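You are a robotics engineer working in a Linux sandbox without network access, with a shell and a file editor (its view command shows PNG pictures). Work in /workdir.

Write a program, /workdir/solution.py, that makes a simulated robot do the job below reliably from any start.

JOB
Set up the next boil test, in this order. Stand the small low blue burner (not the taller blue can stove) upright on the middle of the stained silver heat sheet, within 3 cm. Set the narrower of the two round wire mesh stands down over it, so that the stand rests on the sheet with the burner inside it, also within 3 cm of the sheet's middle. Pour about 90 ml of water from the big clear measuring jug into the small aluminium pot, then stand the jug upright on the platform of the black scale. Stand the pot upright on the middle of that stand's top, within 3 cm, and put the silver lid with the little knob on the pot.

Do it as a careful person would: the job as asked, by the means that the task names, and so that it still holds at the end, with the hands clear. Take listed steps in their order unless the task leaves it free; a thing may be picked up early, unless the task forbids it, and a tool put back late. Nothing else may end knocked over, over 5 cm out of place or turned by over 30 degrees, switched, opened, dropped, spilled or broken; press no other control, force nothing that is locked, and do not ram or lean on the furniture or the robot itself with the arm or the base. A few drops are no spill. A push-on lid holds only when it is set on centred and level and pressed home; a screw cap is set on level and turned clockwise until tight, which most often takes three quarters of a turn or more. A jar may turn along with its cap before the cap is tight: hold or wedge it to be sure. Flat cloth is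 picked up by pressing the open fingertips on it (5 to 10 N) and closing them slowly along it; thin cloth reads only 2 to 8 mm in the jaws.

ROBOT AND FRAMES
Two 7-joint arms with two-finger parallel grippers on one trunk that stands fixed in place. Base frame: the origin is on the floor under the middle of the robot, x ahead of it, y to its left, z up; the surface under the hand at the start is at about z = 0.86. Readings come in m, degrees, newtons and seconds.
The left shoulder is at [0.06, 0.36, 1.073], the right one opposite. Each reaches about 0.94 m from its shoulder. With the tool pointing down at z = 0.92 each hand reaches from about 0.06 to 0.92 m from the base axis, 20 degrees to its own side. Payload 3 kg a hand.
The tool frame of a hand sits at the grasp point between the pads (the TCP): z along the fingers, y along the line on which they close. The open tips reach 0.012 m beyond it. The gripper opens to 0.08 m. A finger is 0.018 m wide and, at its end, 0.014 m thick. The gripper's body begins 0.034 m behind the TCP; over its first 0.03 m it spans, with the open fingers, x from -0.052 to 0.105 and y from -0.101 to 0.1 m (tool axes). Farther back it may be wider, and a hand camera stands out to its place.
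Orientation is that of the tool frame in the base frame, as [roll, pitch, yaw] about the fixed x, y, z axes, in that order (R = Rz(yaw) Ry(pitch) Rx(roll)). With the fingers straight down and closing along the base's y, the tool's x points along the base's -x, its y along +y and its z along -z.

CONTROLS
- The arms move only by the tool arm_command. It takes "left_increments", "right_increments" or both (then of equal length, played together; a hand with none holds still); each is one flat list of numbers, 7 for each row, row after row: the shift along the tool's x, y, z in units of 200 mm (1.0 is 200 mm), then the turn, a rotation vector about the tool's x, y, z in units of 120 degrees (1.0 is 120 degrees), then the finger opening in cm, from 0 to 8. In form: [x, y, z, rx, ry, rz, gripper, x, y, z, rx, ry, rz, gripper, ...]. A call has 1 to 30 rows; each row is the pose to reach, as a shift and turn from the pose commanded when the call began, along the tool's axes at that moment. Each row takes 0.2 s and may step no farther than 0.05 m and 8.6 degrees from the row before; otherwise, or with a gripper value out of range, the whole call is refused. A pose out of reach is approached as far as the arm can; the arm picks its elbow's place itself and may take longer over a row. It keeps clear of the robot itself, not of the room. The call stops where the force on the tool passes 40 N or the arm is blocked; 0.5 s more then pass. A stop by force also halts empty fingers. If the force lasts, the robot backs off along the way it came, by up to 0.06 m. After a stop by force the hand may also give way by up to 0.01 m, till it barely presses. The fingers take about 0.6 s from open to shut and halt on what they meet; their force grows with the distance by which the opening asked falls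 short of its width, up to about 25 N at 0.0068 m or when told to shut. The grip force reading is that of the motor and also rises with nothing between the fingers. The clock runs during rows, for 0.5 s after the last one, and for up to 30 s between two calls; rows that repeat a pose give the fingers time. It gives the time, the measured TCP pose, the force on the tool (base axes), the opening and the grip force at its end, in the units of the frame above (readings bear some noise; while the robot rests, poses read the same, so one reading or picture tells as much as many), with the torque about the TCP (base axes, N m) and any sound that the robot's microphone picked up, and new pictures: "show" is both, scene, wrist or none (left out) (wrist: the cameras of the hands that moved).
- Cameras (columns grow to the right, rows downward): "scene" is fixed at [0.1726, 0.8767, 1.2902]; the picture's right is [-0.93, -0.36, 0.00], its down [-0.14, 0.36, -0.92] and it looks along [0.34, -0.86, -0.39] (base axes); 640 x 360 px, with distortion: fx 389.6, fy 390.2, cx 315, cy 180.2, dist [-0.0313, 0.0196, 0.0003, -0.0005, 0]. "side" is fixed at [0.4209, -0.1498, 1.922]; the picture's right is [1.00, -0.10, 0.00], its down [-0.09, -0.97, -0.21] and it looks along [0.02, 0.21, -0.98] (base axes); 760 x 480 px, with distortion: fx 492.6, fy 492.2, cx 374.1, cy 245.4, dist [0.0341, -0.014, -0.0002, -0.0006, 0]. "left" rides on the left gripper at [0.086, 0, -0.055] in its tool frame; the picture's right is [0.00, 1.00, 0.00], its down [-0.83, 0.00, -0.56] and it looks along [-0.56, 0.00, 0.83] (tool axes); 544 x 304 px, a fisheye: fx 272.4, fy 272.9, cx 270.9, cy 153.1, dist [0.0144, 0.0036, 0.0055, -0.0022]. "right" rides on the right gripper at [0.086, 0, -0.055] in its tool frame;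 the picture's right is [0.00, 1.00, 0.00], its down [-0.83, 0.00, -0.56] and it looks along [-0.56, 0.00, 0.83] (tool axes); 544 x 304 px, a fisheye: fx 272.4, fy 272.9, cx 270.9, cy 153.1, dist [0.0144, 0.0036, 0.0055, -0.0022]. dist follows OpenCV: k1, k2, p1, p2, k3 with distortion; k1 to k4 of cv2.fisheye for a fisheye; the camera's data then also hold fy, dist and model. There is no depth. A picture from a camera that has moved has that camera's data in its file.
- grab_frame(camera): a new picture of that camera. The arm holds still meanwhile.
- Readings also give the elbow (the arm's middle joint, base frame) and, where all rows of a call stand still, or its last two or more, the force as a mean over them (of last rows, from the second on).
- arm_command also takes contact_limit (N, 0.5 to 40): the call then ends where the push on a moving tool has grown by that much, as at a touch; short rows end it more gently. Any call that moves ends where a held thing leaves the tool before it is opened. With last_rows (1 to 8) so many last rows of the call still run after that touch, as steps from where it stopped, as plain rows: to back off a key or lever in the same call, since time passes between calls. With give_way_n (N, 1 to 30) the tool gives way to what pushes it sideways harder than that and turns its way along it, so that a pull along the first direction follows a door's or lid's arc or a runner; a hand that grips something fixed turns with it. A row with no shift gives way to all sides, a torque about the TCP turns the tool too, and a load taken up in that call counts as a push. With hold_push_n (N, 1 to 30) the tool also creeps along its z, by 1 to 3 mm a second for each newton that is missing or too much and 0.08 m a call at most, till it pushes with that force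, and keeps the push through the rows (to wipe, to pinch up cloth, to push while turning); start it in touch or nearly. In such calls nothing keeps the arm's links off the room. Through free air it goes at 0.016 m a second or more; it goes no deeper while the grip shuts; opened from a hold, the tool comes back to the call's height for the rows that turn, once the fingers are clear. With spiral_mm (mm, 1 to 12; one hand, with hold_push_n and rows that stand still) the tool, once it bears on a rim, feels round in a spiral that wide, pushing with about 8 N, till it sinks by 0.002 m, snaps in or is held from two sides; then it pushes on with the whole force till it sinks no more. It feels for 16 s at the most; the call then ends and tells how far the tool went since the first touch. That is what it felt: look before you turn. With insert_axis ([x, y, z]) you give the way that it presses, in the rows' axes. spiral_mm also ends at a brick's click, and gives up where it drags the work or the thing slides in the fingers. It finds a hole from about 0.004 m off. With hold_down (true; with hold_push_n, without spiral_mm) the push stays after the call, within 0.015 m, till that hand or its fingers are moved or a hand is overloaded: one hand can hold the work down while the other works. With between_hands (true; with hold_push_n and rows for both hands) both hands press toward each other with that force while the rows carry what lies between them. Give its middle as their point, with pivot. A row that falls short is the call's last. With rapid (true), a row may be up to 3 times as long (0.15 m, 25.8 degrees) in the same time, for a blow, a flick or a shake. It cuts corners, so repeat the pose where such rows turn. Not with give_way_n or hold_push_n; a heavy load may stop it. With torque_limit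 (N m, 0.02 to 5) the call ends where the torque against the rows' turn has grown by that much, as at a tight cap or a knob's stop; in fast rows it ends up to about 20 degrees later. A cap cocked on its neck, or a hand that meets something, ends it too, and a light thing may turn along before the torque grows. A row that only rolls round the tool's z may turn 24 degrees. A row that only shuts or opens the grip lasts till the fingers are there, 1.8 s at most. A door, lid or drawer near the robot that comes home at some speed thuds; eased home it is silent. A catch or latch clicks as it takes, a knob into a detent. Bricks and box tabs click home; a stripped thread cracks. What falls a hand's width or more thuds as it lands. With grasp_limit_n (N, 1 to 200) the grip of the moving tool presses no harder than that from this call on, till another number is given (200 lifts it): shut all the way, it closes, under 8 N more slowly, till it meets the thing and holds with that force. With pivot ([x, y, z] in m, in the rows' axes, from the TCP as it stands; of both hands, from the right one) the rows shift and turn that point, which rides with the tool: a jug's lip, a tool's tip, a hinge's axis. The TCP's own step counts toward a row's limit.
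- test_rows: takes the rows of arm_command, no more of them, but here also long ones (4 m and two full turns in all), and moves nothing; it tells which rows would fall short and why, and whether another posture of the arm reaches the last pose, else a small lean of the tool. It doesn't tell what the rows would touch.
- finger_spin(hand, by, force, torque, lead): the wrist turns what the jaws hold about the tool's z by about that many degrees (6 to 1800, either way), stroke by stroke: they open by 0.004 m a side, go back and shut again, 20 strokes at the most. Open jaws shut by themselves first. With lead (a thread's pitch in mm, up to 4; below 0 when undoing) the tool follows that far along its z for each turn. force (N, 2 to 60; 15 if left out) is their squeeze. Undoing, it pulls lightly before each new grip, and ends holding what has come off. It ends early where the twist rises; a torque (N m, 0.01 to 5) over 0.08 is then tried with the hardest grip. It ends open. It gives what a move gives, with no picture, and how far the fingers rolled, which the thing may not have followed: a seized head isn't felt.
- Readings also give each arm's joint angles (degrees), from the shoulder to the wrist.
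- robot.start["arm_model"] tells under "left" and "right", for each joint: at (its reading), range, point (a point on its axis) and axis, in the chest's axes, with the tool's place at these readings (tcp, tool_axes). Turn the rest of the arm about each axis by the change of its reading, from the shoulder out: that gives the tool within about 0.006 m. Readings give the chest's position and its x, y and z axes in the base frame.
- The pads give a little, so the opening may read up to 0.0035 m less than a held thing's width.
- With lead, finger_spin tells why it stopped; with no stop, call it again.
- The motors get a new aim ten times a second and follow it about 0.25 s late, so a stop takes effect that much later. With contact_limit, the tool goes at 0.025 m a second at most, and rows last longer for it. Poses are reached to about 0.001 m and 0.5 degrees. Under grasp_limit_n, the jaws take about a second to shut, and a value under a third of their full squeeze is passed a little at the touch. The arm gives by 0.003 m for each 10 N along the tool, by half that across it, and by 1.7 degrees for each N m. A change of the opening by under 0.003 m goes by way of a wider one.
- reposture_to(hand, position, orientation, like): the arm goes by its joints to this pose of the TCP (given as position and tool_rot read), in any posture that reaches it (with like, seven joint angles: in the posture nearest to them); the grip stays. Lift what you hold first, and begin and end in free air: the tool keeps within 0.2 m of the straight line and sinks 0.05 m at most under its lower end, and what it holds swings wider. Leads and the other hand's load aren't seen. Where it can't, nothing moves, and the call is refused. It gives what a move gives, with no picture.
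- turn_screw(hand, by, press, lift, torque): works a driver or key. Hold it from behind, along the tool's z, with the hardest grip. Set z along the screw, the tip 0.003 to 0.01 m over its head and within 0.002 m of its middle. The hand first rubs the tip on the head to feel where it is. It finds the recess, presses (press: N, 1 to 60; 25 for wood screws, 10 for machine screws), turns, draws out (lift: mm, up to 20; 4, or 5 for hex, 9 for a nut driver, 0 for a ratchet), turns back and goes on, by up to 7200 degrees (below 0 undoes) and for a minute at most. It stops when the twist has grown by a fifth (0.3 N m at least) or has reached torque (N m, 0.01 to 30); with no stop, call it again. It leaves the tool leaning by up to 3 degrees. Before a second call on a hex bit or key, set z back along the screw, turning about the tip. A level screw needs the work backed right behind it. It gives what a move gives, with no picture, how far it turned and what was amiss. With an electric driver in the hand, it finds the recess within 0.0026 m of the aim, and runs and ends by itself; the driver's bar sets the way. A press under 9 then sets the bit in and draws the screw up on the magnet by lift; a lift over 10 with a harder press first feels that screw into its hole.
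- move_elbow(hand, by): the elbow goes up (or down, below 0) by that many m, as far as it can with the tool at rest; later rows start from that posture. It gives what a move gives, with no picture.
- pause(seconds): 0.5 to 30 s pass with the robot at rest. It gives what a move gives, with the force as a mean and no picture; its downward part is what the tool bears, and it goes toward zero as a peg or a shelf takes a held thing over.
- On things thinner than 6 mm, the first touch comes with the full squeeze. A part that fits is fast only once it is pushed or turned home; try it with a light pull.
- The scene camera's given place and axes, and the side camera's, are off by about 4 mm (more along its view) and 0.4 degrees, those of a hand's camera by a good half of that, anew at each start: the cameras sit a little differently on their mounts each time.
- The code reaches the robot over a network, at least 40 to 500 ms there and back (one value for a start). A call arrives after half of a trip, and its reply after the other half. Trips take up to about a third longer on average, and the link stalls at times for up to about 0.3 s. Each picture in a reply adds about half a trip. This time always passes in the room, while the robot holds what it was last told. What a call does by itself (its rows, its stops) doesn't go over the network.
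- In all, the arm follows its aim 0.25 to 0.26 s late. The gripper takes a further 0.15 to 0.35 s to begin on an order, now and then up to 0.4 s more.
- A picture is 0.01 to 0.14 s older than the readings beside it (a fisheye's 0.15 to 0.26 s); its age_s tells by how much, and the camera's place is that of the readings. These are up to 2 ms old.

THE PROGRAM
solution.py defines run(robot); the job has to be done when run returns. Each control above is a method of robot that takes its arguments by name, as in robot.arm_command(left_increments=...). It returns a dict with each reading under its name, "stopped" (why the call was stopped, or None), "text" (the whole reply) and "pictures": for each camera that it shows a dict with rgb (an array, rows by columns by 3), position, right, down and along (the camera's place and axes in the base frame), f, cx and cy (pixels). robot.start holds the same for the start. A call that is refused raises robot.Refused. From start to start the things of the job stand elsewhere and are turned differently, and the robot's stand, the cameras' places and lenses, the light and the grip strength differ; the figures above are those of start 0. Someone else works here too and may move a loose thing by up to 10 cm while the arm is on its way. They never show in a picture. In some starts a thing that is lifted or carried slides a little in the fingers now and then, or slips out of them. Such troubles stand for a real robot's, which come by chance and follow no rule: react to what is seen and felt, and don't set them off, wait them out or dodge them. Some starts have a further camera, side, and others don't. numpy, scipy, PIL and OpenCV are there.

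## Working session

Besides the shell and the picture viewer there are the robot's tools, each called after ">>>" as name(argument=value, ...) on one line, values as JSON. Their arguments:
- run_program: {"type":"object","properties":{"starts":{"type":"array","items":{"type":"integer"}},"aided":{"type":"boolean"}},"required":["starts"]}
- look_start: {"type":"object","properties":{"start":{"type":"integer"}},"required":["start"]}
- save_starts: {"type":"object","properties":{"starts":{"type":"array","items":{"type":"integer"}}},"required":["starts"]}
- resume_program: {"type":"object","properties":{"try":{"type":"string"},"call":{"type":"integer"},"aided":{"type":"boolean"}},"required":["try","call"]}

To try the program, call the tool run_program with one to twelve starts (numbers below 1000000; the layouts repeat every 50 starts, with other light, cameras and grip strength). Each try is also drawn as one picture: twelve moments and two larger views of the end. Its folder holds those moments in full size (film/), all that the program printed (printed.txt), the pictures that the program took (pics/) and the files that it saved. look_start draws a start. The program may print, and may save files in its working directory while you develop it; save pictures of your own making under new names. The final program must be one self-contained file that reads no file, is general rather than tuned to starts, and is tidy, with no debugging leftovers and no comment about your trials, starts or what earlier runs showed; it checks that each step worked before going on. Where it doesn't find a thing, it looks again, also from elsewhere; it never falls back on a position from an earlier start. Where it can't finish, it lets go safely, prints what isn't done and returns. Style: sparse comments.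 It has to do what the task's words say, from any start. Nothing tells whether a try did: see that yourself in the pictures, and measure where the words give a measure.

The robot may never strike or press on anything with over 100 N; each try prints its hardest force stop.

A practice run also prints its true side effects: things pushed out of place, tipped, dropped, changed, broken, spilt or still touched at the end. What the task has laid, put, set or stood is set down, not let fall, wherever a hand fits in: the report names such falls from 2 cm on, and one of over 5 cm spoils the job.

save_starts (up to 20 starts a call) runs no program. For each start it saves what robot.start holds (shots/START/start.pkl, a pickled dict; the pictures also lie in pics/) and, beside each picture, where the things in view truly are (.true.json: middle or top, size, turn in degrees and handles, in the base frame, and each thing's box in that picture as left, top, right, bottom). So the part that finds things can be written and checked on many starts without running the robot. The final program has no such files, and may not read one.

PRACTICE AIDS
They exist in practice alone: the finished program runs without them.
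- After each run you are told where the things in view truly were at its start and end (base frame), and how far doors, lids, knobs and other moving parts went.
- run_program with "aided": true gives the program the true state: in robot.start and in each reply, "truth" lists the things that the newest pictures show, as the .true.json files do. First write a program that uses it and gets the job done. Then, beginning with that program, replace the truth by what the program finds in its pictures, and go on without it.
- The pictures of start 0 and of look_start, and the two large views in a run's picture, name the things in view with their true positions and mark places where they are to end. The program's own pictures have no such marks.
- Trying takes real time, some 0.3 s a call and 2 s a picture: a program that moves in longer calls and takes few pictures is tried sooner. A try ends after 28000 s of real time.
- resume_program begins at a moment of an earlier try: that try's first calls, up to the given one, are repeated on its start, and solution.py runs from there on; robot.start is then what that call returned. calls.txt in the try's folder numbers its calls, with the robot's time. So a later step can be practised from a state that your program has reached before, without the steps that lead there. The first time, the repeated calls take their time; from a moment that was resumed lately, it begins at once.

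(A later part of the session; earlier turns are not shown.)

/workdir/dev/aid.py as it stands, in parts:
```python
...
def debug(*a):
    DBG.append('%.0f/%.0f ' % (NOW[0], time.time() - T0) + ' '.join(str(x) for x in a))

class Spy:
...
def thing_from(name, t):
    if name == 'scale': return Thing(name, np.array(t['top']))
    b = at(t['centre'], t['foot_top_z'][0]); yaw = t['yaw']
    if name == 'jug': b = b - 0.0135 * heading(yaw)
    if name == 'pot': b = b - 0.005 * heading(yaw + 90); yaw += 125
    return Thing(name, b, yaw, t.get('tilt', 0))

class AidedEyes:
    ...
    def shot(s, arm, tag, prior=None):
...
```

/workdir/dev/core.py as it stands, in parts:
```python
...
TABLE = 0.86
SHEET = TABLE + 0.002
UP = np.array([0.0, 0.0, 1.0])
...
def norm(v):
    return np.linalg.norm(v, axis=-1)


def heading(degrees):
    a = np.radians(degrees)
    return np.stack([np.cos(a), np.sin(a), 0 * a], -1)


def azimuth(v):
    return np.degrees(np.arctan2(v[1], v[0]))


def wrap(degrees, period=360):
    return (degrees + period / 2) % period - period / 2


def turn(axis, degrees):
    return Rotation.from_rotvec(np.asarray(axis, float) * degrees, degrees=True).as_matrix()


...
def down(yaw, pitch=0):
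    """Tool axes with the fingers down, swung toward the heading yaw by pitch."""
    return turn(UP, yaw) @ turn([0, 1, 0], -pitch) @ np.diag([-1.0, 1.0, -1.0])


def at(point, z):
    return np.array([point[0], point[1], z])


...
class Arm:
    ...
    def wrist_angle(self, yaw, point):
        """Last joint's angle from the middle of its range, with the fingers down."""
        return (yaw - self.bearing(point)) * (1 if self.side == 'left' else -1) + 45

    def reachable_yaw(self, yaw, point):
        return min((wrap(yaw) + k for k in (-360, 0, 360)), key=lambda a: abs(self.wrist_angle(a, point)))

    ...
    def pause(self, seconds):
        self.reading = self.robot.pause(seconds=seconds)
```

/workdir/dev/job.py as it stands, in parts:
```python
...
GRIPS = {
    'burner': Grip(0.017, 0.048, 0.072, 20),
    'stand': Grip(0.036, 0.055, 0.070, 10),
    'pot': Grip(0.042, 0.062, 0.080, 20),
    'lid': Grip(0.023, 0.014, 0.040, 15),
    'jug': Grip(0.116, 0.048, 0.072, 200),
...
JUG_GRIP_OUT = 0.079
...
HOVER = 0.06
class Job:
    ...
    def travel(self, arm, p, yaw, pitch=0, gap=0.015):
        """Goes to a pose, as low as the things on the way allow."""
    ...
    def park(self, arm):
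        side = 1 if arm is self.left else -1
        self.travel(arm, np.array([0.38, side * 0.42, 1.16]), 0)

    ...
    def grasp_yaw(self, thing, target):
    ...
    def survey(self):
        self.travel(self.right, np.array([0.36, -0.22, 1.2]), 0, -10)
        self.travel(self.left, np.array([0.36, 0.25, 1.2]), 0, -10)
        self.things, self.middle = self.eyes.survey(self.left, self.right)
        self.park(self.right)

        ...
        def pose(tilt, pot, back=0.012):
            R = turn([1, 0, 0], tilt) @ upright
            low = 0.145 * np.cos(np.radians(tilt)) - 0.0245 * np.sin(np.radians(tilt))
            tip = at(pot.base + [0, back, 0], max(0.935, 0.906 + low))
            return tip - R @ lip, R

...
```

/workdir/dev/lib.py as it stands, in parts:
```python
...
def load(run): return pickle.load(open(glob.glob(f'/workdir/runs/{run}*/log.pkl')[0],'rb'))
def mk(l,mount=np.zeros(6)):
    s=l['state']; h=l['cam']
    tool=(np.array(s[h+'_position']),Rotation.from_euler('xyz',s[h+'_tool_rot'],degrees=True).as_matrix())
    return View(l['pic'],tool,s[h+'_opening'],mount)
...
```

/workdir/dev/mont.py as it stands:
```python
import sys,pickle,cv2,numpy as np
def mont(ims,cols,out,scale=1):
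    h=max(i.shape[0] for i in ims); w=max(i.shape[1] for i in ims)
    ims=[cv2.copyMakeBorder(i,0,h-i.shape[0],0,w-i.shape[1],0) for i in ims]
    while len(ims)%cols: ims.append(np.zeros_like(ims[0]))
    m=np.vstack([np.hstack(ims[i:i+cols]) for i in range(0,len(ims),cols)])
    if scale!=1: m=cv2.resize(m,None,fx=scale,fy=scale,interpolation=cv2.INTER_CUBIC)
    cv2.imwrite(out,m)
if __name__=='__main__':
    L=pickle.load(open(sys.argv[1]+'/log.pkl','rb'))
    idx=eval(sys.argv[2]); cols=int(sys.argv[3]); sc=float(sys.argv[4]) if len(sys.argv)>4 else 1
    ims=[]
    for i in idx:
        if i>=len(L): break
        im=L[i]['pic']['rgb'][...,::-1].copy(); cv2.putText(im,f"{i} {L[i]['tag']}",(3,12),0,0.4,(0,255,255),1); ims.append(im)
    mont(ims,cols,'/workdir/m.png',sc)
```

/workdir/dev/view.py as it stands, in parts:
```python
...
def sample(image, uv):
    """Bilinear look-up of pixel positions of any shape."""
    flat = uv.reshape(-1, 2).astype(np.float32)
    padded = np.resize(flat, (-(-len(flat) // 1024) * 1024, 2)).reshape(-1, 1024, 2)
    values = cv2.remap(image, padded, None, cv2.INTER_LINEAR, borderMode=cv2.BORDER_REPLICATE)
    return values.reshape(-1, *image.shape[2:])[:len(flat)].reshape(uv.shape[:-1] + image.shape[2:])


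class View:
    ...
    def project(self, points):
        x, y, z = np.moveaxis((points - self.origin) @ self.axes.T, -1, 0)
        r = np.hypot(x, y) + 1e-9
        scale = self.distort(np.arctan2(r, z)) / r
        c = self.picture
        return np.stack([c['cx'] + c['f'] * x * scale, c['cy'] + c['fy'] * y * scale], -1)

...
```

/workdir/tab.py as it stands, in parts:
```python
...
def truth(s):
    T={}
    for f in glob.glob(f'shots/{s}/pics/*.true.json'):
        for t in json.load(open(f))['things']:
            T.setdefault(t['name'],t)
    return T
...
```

View /workdir/m2.png

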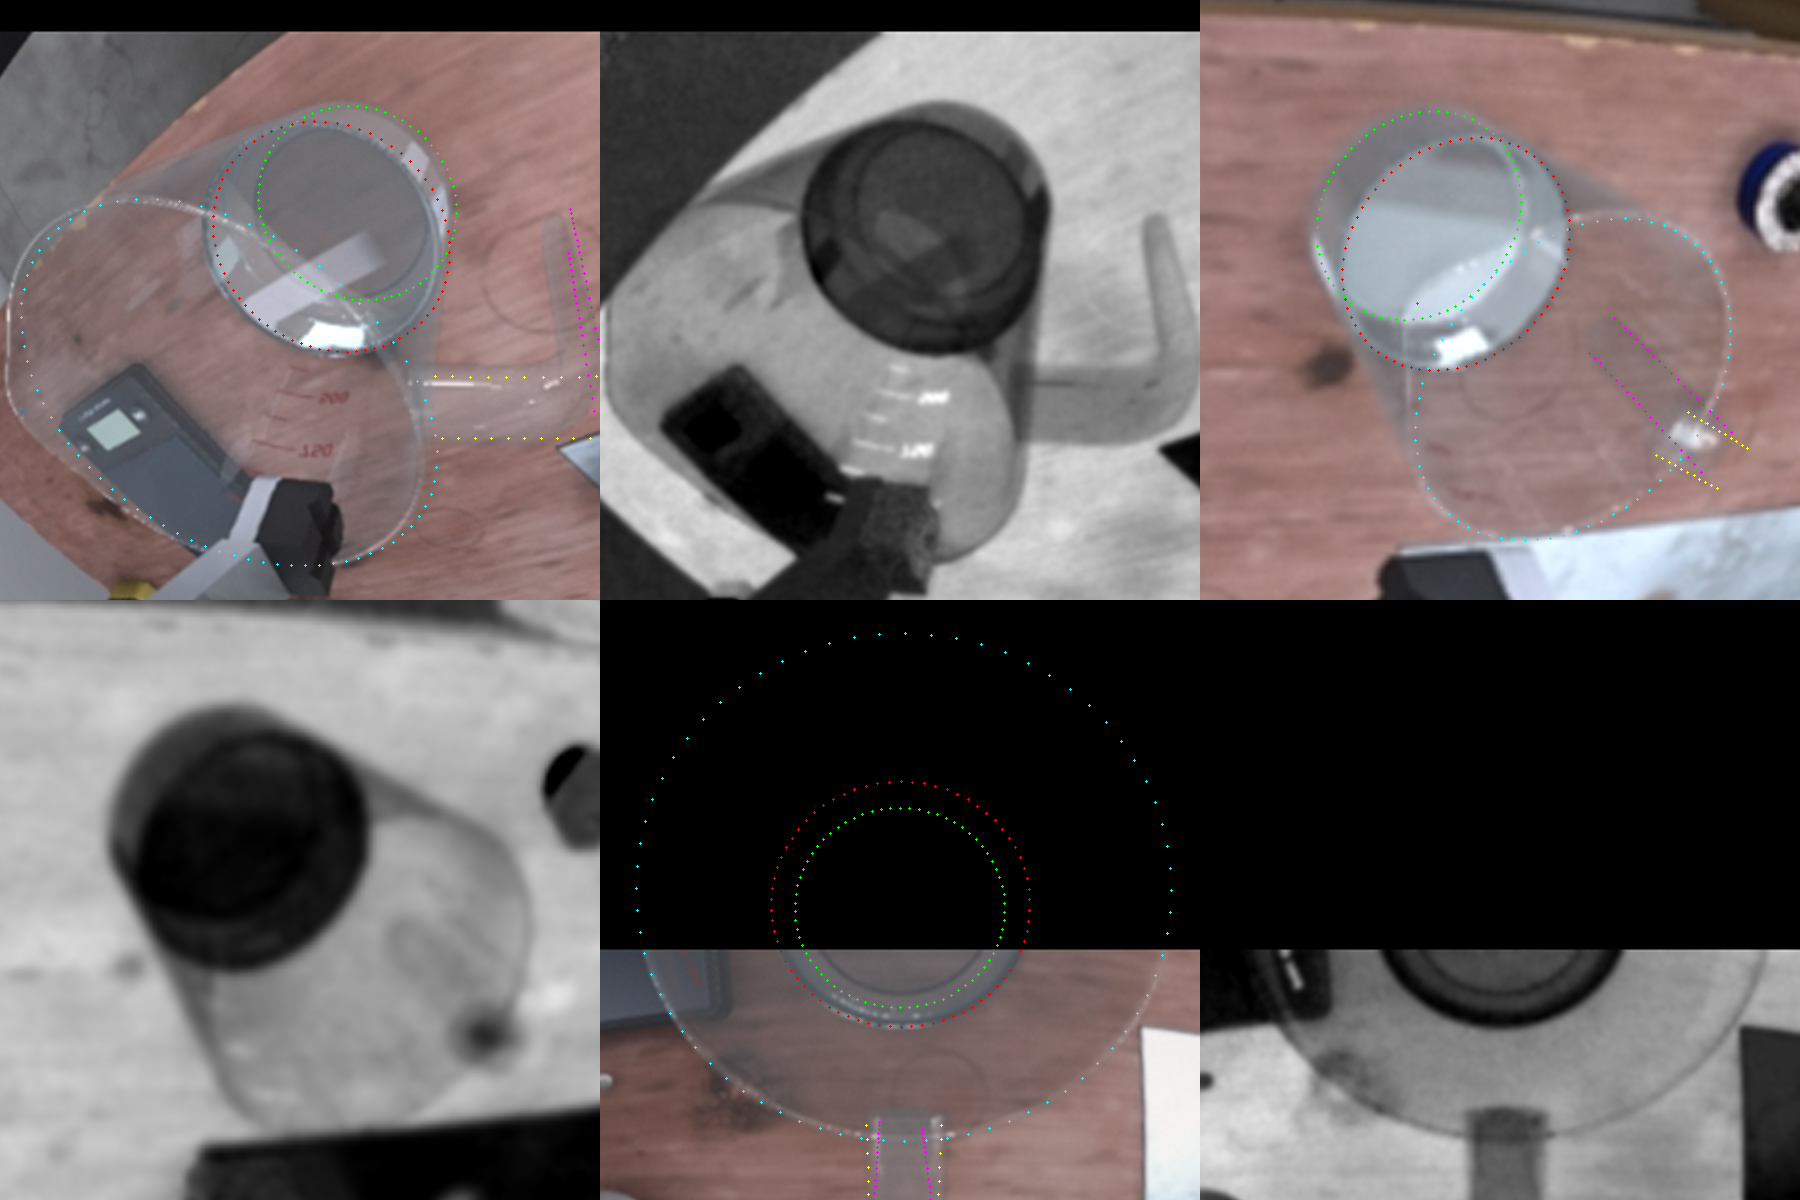

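View /workdir/m.png

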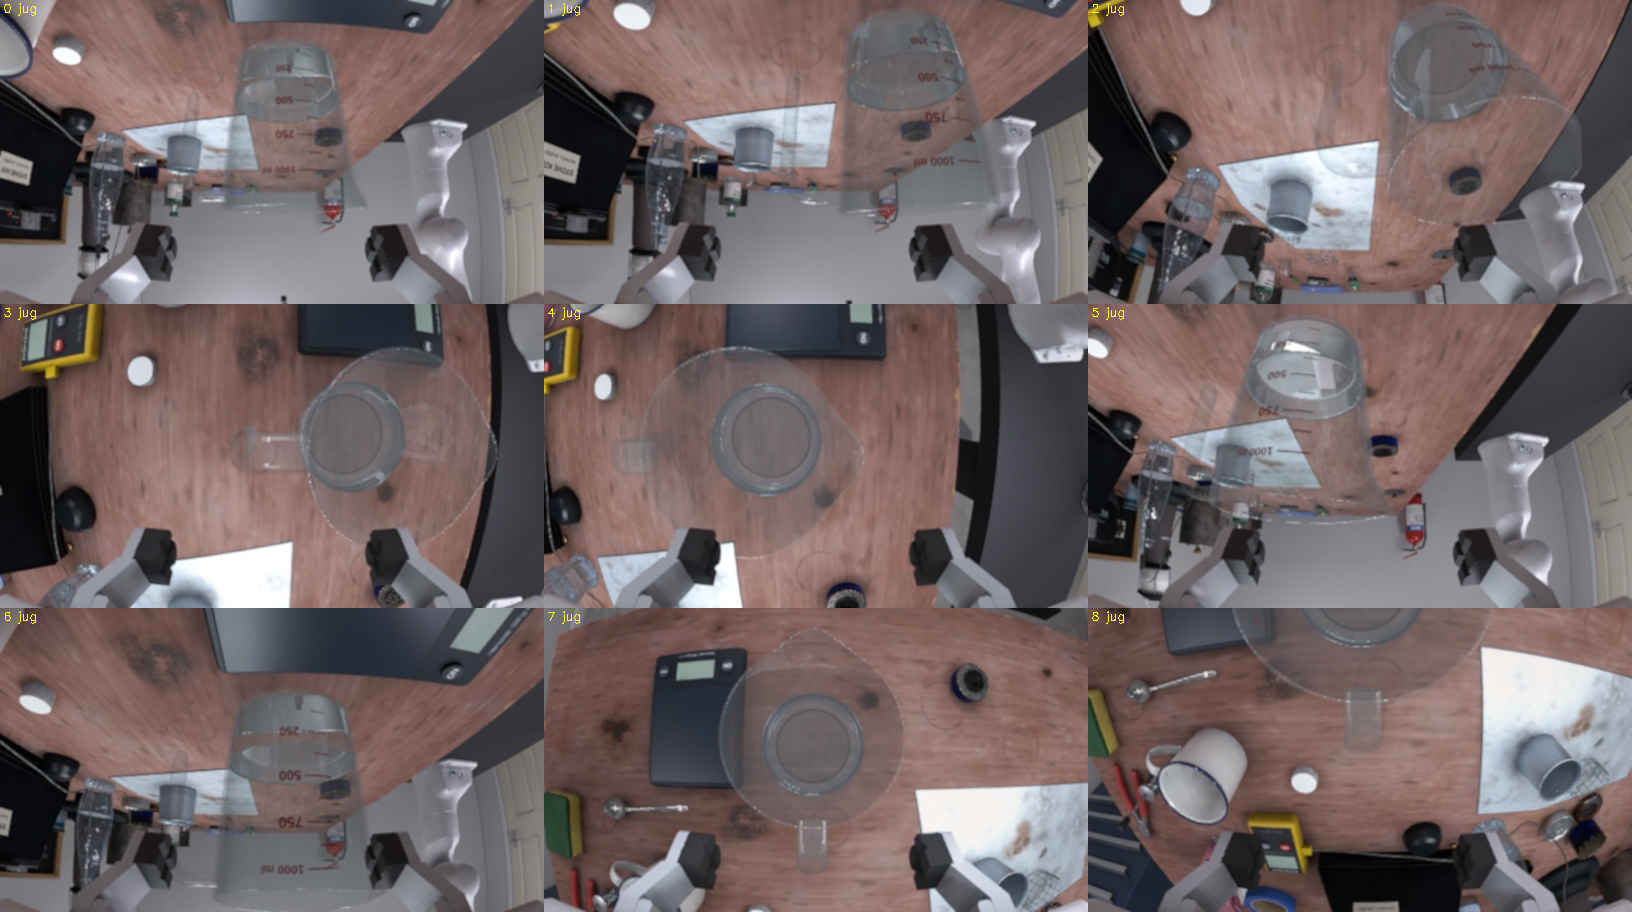

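```bash
cd /workdir/dev; cat > fit.py <<'E'


# Models of the things: curves and patches that a picture has to show

@dataclass
class Cue:
    kind: str
    weight: float
    points: np.ndarray
    along: np.ndarray = None
    facing: bool = False


def circle(kind, weight, r, z, arc=None, across=None, count=36):
    """A level ring, or an oval with across; an arc (from, to) is counted from the side nearest the camera."""
    a = np.linspace(*arc, count // 2) if arc else np.arange(count) * 360 / count
    size = np.array([r, across or r, 0])
    return Cue(kind, weight, heading(a) * size + z * UP, heading(a + 90) * size / r, arc is not None)


def lines(kind, weight, ends, count=8, facing=False):
    ends = np.array(ends, float)
    share = (np.arange(count)[:, None, None] + 0.5) / count
    way = ends[:, 1] - ends[:, 0]
    return Cue(kind, weight, (ends[:, 0] + share * way).reshape(-1, 3), np.tile(way / norm(way)[:, None], (count, 1)), facing)


def both_sides(a, b):
    return [(a, b), (np.multiply(a, [1, -1, 1]), np.multiply(b, [1, -1, 1]))]


def border(corners, z):
    corners = [(x, y, z) for x, y in corners]
    return list(zip(corners, corners[1:] + corners[:1]))


SHEET_CORNERS = [(-0.119, 0.180), (-0.119, -0.189), (0.118, -0.137), (0.118, -0.022), (0.056, 0.180)]
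SCALE_CORNERS = [(0.056, 0.060), (-0.108, 0.060), (-0.108, -0.060), (0.056, -0.060)]
DISPLAY_CORNERS = [(-0.070, 0.026), (-0.094, 0.026), (-0.094, -0.026), (-0.070, -0.026)]


def build(P):
  return {
    'sheet': [lines('edge', 2, border(SHEET_CORNERS, 0), 12),
              lines('grey', 1, border(np.multiply(SHEET_CORNERS, 0.9), 0)),
              lines('wood', 1, border(np.multiply(SHEET_CORNERS, 1.1), 0))],
    'scale': [lines('edge', 1, border(SCALE_CORNERS, -0.002)), lines('edge', 1, border(DISPLAY_CORNERS, -0.002), 4),
              lines('grey', 1, border(np.multiply(SCALE_CORNERS, 0.85), 0)),
              lines('wood', 1, border(np.multiply(SCALE_CORNERS, 1.4), -0.018))],
    'burner': [circle('edge', 1, *P['b1']), circle('edge', 1.5, *P['b2']), circle('edge', 0.7, *P['b3'], (-70, 70)),
               circle('black', 0.5, 0.010, 0.021, count=10), circle('grey', 0.5, 0.020, 0.021, count=12),
               circle('blue', 0.7, 0.0235, 0.008, (-50, 50), count=12)],
    'lid': [circle('edge', 2.5, *P['l1']), circle('edge', 0.7, *P['l2'], (70, 290)),
            circle('grey', 0.7, 0.027, 0.004, count=16), circle('brown', 1, 0.003, 0.02, count=6)],
    'pot': [circle('bright', 3, *P['p1'], count=60), circle('edge', 1, *P['p2'], (-70, 70)),
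            circle('edge', 0.7, *P['p3'], count=48), circle('grey', 0.5, 0.025, 0.058, count=12)],
    'handle': [lines('edge', 1, both_sides((0.034, 0.004, 0.049), (0.047, 0.004, 0.042))
                     + both_sides((0.047, 0.004, 0.042), (0.047, 0.004, 0.025)))],
    'stand': [circle('line', 1, a, z, across=b, count=48) for a, b, z in (P['s1'], P['s2'], P['s3'], P['s4'])],
    'jug': [circle('tint', 2, *P['j1'], count=48), circle('tint', 1, *P['j2'], (-75, 75)),
            circle('grey', 1, 0.04, 0.042, count=16), circle('faint', 1, *P['j3'], count=48)],
    'grip': [lines('tint', 2, both_sides((0.060, 0.0098, 0.135), (0.092, 0.0098, 0.135))),
             lines('tint', 1, both_sides((0.093, 0.0098, 0.12), (0.093, 0.0098, 0.035))),
             lines('faint', 1, both_sides((-0.070, 0.006, 0.145), (-0.048, 0.034, 0.145)))],
  }
PAR = dict(b1=[0.0243, 0.021], b2=[0.0148, 0.022], b3=[0.0235, 0.001], l1=[0.0335, 0.002], l2=[0.0073, 0.0195], p1=[0.0322, 0.058], p2=[0.034, 0.003], p3=[0.0333, 0.0575],
           s1=[0.035, 0.0275, 0.0005], s2=[0.0345, 0.027, 0.012], s3=[0.034, 0.027, 0.024], s4=[0.0335, 0.0265, 0.036], j1=[0.05, 0.042], j2=[0.049, 0.001], j3=[0.0585, 0.145])
MODELS = build(PAR)


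def response(view, kind, uv, across):
    """How well the picture shows the cue at these pixels, from 0 to 1."""
    if kind in ('grey', 'wood'):
        grey = np.clip(-sample(view.red, uv) / 0.12 - 0.8, 0, 1)
        return grey if kind == 'grey' else 1 - grey
    if kind == 'blue':
        return np.clip(sample(view.blue, uv) / 0.25 - 1, 0, 1)
    if kind == 'brown':
        return np.clip(-sample(view.blue, uv) / 0.1 - 0.3, 0, 1)
    if kind == 'black':
        return np.clip((view.wood_light - sample(view.light, uv)) / 0.4 - 0.7, 0, 1)
    if kind in ('edge', 'tint'):
        image, scale = (view.colour, 0.2) if kind == 'edge' else (view.red[..., None], 0.035)
        lengthwise = across[..., ::-1] * [1, -1]
        step, rough = (norm(np.atleast_3d(sample(image, uv + d) - sample(image, uv - d))) for d in (across, lengthwise))
        value = np.maximum(step - rough, 0) / scale
    else:
        image = view.light if kind != 'faint' else view.light - 3 * view.red
        middle = sample(image, uv)
        a, b = middle - sample(image, uv + 1.5 * across), middle - sample(image, uv - 1.5 * across)
        if kind == 'line':
            value = np.maximum(abs(a + b) - abs(a - b), 0) / 0.12
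        else:
            value = np.maximum(np.minimum(a, b) + 0.25 * (a + b), 0) / 0.12
    return value / (1 + value)


def score(views, cues, poses, reach=1.0):
    """Mean response for each pose: x, y, z, yaw, and leans about x and y."""
    lean = Rotation.from_rotvec(np.pad(poses[:, 4:], ((0, 0), (0, 1))), degrees=True).as_matrix()
    total, seen = np.zeros(len(poses)), np.zeros(len(poses))
    for view in views:
        for cue in cues:
            yaw = azimuth(np.einsum('kji,kj->ik', lean, view.origin - poses[:, :3])) if cue.facing else poses[:, 3]
            axes = np.stack([heading(yaw), heading(yaw + 90), np.broadcast_to(UP, (len(poses), 3))], 1) @ lean.transpose(0, 2, 1)
            points = poses[:, None, :3] + cue.points @ axes
            uv = view.project(points)
            way = view.project(points + 1e-4 * cue.along @ axes) - uv
            across = reach * way[..., ::-1] * [1, -1] / (norm(way)[..., None] + 1e-12)
            visible = sample(view.free, uv)
            total += cue.weight * (visible * response(view, cue.kind, uv, across)).mean(1)
            seen += cue.weight * visible.mean(1)
    return total / np.maximum(seen, 0.75 * sum(cue.weight for cue in cues))


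def refine(views, cues, pose, spread, rounds=10):
    """Best pose near the given one, and its score; spread is the doubt in each of the pose's numbers."""
    random = np.random.default_rng(0)
    free = np.flatnonzero(spread)
    cover = np.diag(np.square(spread)[free])
    best = np.array(pose, float)
    for k in range(rounds):
        poses = np.tile(best, (60 * len(free) + (500 if k == 0 else 0), 1))
        poses[1:, free] = random.multivariate_normal(best[free], cover, len(poses) - 1)
        scores = score(views, cues, poses, 2.0 if k < 2 else 1.0)
        top = poses[np.argsort(-scores)[:6 * len(free)]]
        gaps = (top - top[0])[:, free]
        best, cover = top[0], 0.25 * cover + 0.75 * gaps.T @ gaps / len(gaps)
    return best, scores.max()
E
cat >> lib.py <<'E'
NAMES = {'burner': 'small blue burner', 'stand': 'small mesh pot stand', 'pot': 'aluminium pot', 'lid': 'aluminium pot lid', 'jug': 'water jug', 'scale': 'scale platform','sheet':'aluminium heat sheet'}
def true_pose(T,name):
    t=T[NAMES[name]]
    if name=='scale': return np.array([*t['top'],t['yaw']+90,0,0])
    if name=='sheet': return np.array([t['centre'][0]+0.001,t['centre'][1]+0.0055,SHEET,t['yaw']+90,0,0])
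    hh={'burner':0.011,'lid':0.0105,'pot':0.0293,'stand':0.0183,'jug':0.0723}[name]
    b=at(t['centre'],t['centre'][2]-hh); yaw=t['yaw']
    for z in (TABLE,SHEET):
        if abs(b[2]-z)<0.0009: b[2]=z
    if name=='jug': b=b-0.0145*heading(yaw)
    if name=='pot': b=b-0.0058*heading(yaw+90)+0.0005*heading(yaw); yaw+=125
    return np.array([*b,yaw,0,0])
def model_pts(v,cues,pose):
    out=[]
    lean=turn([pose[4],pose[5],0],1)
    for c in cues:
        if c.kind in ('grey','wood','blue','brown','black'): continue
        yaw=azimuth(lean.T@(v.origin-pose[:3])) if c.facing else pose[3]
        out.append(pose[:3]+c.points@(lean@turn(UP,yaw)).T)
    return out
np.set_printoptions(precision=2,suppress=True,linewidth=200)
E
cd ..; cat > dev/t1.py <<'E'
from lib import *
import time
from scipy.optimize import minimize
L=load('012'); m=np.array([0.00054,0.00077,-0.00382,0.06,-0.11,0.21]); mr=np.array([-0.0014,0.0007,0.0001,0.1331,-0.1198,0.0314])
sets={'pot':[2,3,4,35,36,38,39,41],'burner':[0,5,6,7,10],'lid':[0,40,42,16],'stand':[2,8,9,10,11,12],'jug':[0,1,13]}
import lib
for name,idx in sets.items():
    V=[mk(L[i],m if L[i]['cam']=='left' else mr) for i in idx]
    TP=[true_pose(L[i]['truth'],name) for i in idx]
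    keys=[k for k in PAR if k[0]==name[0]]
    for it in range(2):
        M=build(PAR)[name]
        F=[refine([v],M,p,[.002,.002,0.001*(L[i]['load'] is not None and L[i]['load'][0]==name),3*(name=='stand'),0,0]) for v,p,i in zip(V,TP,idx)]
        for k in keys:
            def f(x):
                P=dict(PAR); P[k]=list(np.array(PAR[k])+x/1000); M=build(P)[name]
                return -sum(score([v],M,q[0][None])[0] for v,q in zip(V,F))
            r=minimize(f,np.zeros(len(PAR[k])),method='Nelder-Mead',options=dict(initial_simplex=np.vstack([np.zeros(len(PAR[k])),0.5*np.eye(len(PAR[k]))]),xatol=0.03,fatol=1e-4))
            PAR[k]=[round(float(a),4) for a in np.array(PAR[k])+r.x/1000]
    print(name,{k:PAR[k] for k in keys})
    for i,q,p in zip(idx,F,TP): print('  ',i,L[i]['tag'],(q[0]-p)[:4]*[1000,1000,1000,1],round(q[1],2))
E
cd dev; time python3 t1.py
```

```text
pot {'p1': [0.0322, 0.058], 'p2': [0.0321, 0.0001], 'p3': [0.0327, 0.0577]}
   2 near pot [0.5 2.4 0.  0. ] 0.35
   3 held pot [1.08 2.43 0.65 0.  ] 0.23
   4 near pot [-0.03  2.08  0.    0.  ] 0.39
   35 near pot [-1.26  2.18  0.    0.  ] 0.6
   36 near pot [-1.61  2.11  0.    0.  ] 0.6
   38 held pot [-0.9   0.84  0.41  0.  ] 0.34
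   39 near pot [-1.04  1.44  0.    0.  ] 0.42
   41 near pot [-0.91  1.69  0.    0.  ] 0.58
burner {'b1': [0.0248, 0.0191], 'b2': [0.0147, 0.022], 'b3': [0.0239, 0.0011]}
   0 survey [-0.48  0.08  0.    0.  ] 0.73
   5 near burner [0.29 0.3  0.   0.  ] 0.71
   6 held burner [-0.6  -0.61  0.38  0.  ] 0.66
   7 near burner [0.24 0.98 0.   0.  ] 0.68
   10 near burner [-0.44  0.61  0.    0.  ] 0.55
lid {'l1': [0.0337, 0.0036], 'l2': [0.0068, 0.0193]}
   0 survey [-0.08 -0.34  0.    0.  ] 0.64
   40 near lid [-0.45 -0.2   0.    0.  ] 0.76
   42 held lid [ 0.3  -0.11  1.17  0.  ] 0.6
   16 near pot [0.18 0.2  0.   0.  ] 0.59
stand {'s1': [0.0351, 0.0274, 0.0007], 's2': [0.0346, 0.027, 0.0123], 's3': [0.034, 0.0269, 0.024], 's4': [0.0335, 0.0267, 0.0357]}
   2 near pot [-0.1   1.22  0.   -3.51] 0.42
   8 near stand [-0.74  0.02  0.    2.89] 0.2
   9 near stand [-0.65  0.44  0.   -1.53] 0.39
   10 near burner [-0.02 -0.03  0.68  0.63] 0.57
   11 held stand [ 0.25 -0.04  0.24  0.59] 0.58
   12 near stand [-0.3   0.23  0.   -1.12] 0.34
jug {'j1': [0.0513, 0.0438], 'j2': [0.0508, 0.0052], 'j3': [0.0586, 0.145]}
   0 survey [0.21 0.25 0.   0.  ] 0.59
   1 survey [-1.49 -1.23  0.    0.  ] 0.66
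   13 near jug [-1.29 -2.18  0.    0.  ] 0.61
real	0m51.020s
user	0m50.455s
sys	0m0.405s
```

```bash
cd /workdir/dev; cat > col.py <<'E'

def aim(target, distance, yaw, pitch):
    R = down(yaw, pitch)
    return target - R @ (np.array([0.086, 0, -0.055]) + distance * np.array([-0.56, 0, 0.83])), yaw, pitch
def run(robot):
    robot = Spy(robot)
    E = AidedEyes(robot); J = Job(robot, E); l, r = J.left, J.right
    for arm in (l, r):
        LOG.append(dict(tag='start', cam=arm.side, pic=robot.start['pictures'][arm.side], state={k: v for k, v in arm.reading.items() if k not in ('pictures', 'text')}, truth=dict(E.truth), now=[], load=None, prior=None, t=0))
    try:
        J.travel(r, np.array([0.36, -0.17, 1.2]), 0, -6)
        J.travel(l, np.array([0.35, 0.25, 1.17]), 0, -6)
        J.things, mid = E.survey(l, r)
        J.travel(r, *aim(J.things['scale'].base + [0, 0.05, 0], 0.3, 60, -10)); E.shot(r, 'scale')
        jug = J.things['jug']
        J.travel(r, *aim(jug.base, 0.36, 0, -28)); E.shot(r, 'top jug')
        jug = thing_from('jug', E.truth[NAMES['jug']])
        yaw = min((r.reachable_yaw(jug.yaw + s, jug.base) for s in (-90, 90)), key=lambda a: abs(r.wrist_angle(a, jug.base)) - 60 * (abs(wrap(jug.yaw - a - 90)) < 1))
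        r.grip = 7.2
        J.travel(r, jug.base + JUG_GRIP_OUT * heading(jug.yaw) + 0.186 * UP, yaw); E.shot(r, 'near jug'); E.shot(r, 'again')
        J.park(r)
        J.travel(l, *aim(mid, 0.27, 0, -8)); E.shot(l, 'sheet')
        J.travel(l, *aim(mid, 0.25, -80, -8)); E.shot(l, 'sheet2')
        for name, y in (('stand', -60), ('pot', 20), ('burner', -60), ('lid', 0)):
            t = J.things[name] = thing_from(name, E.truth[NAMES[name]]); l.grip = 100 * GRIPS[name].opening
            J.travel(l, t.base + (GRIPS[name].height + HOVER) * UP, J.grasp_yaw(t, y)); E.shot(l, 'near ' + name)
            l.pause(2)
        E.shot(l, 'again')
    except Exception:
        debug(traceback.format_exc()); print(traceback.format_exc()[-600:])
    debug('end')
    pickle.dump(LOG, open('log.pkl', 'wb')); pickle.dump(CALLS, open('calls.pkl', 'wb')); open('dbg.txt', 'w').write('\n'.join(DBG) + '\n')
E
cat core.py job.py aid.py col.py > ../solution.py; cd ..; python3 -c "import solution"
```

```text
(no output)
```

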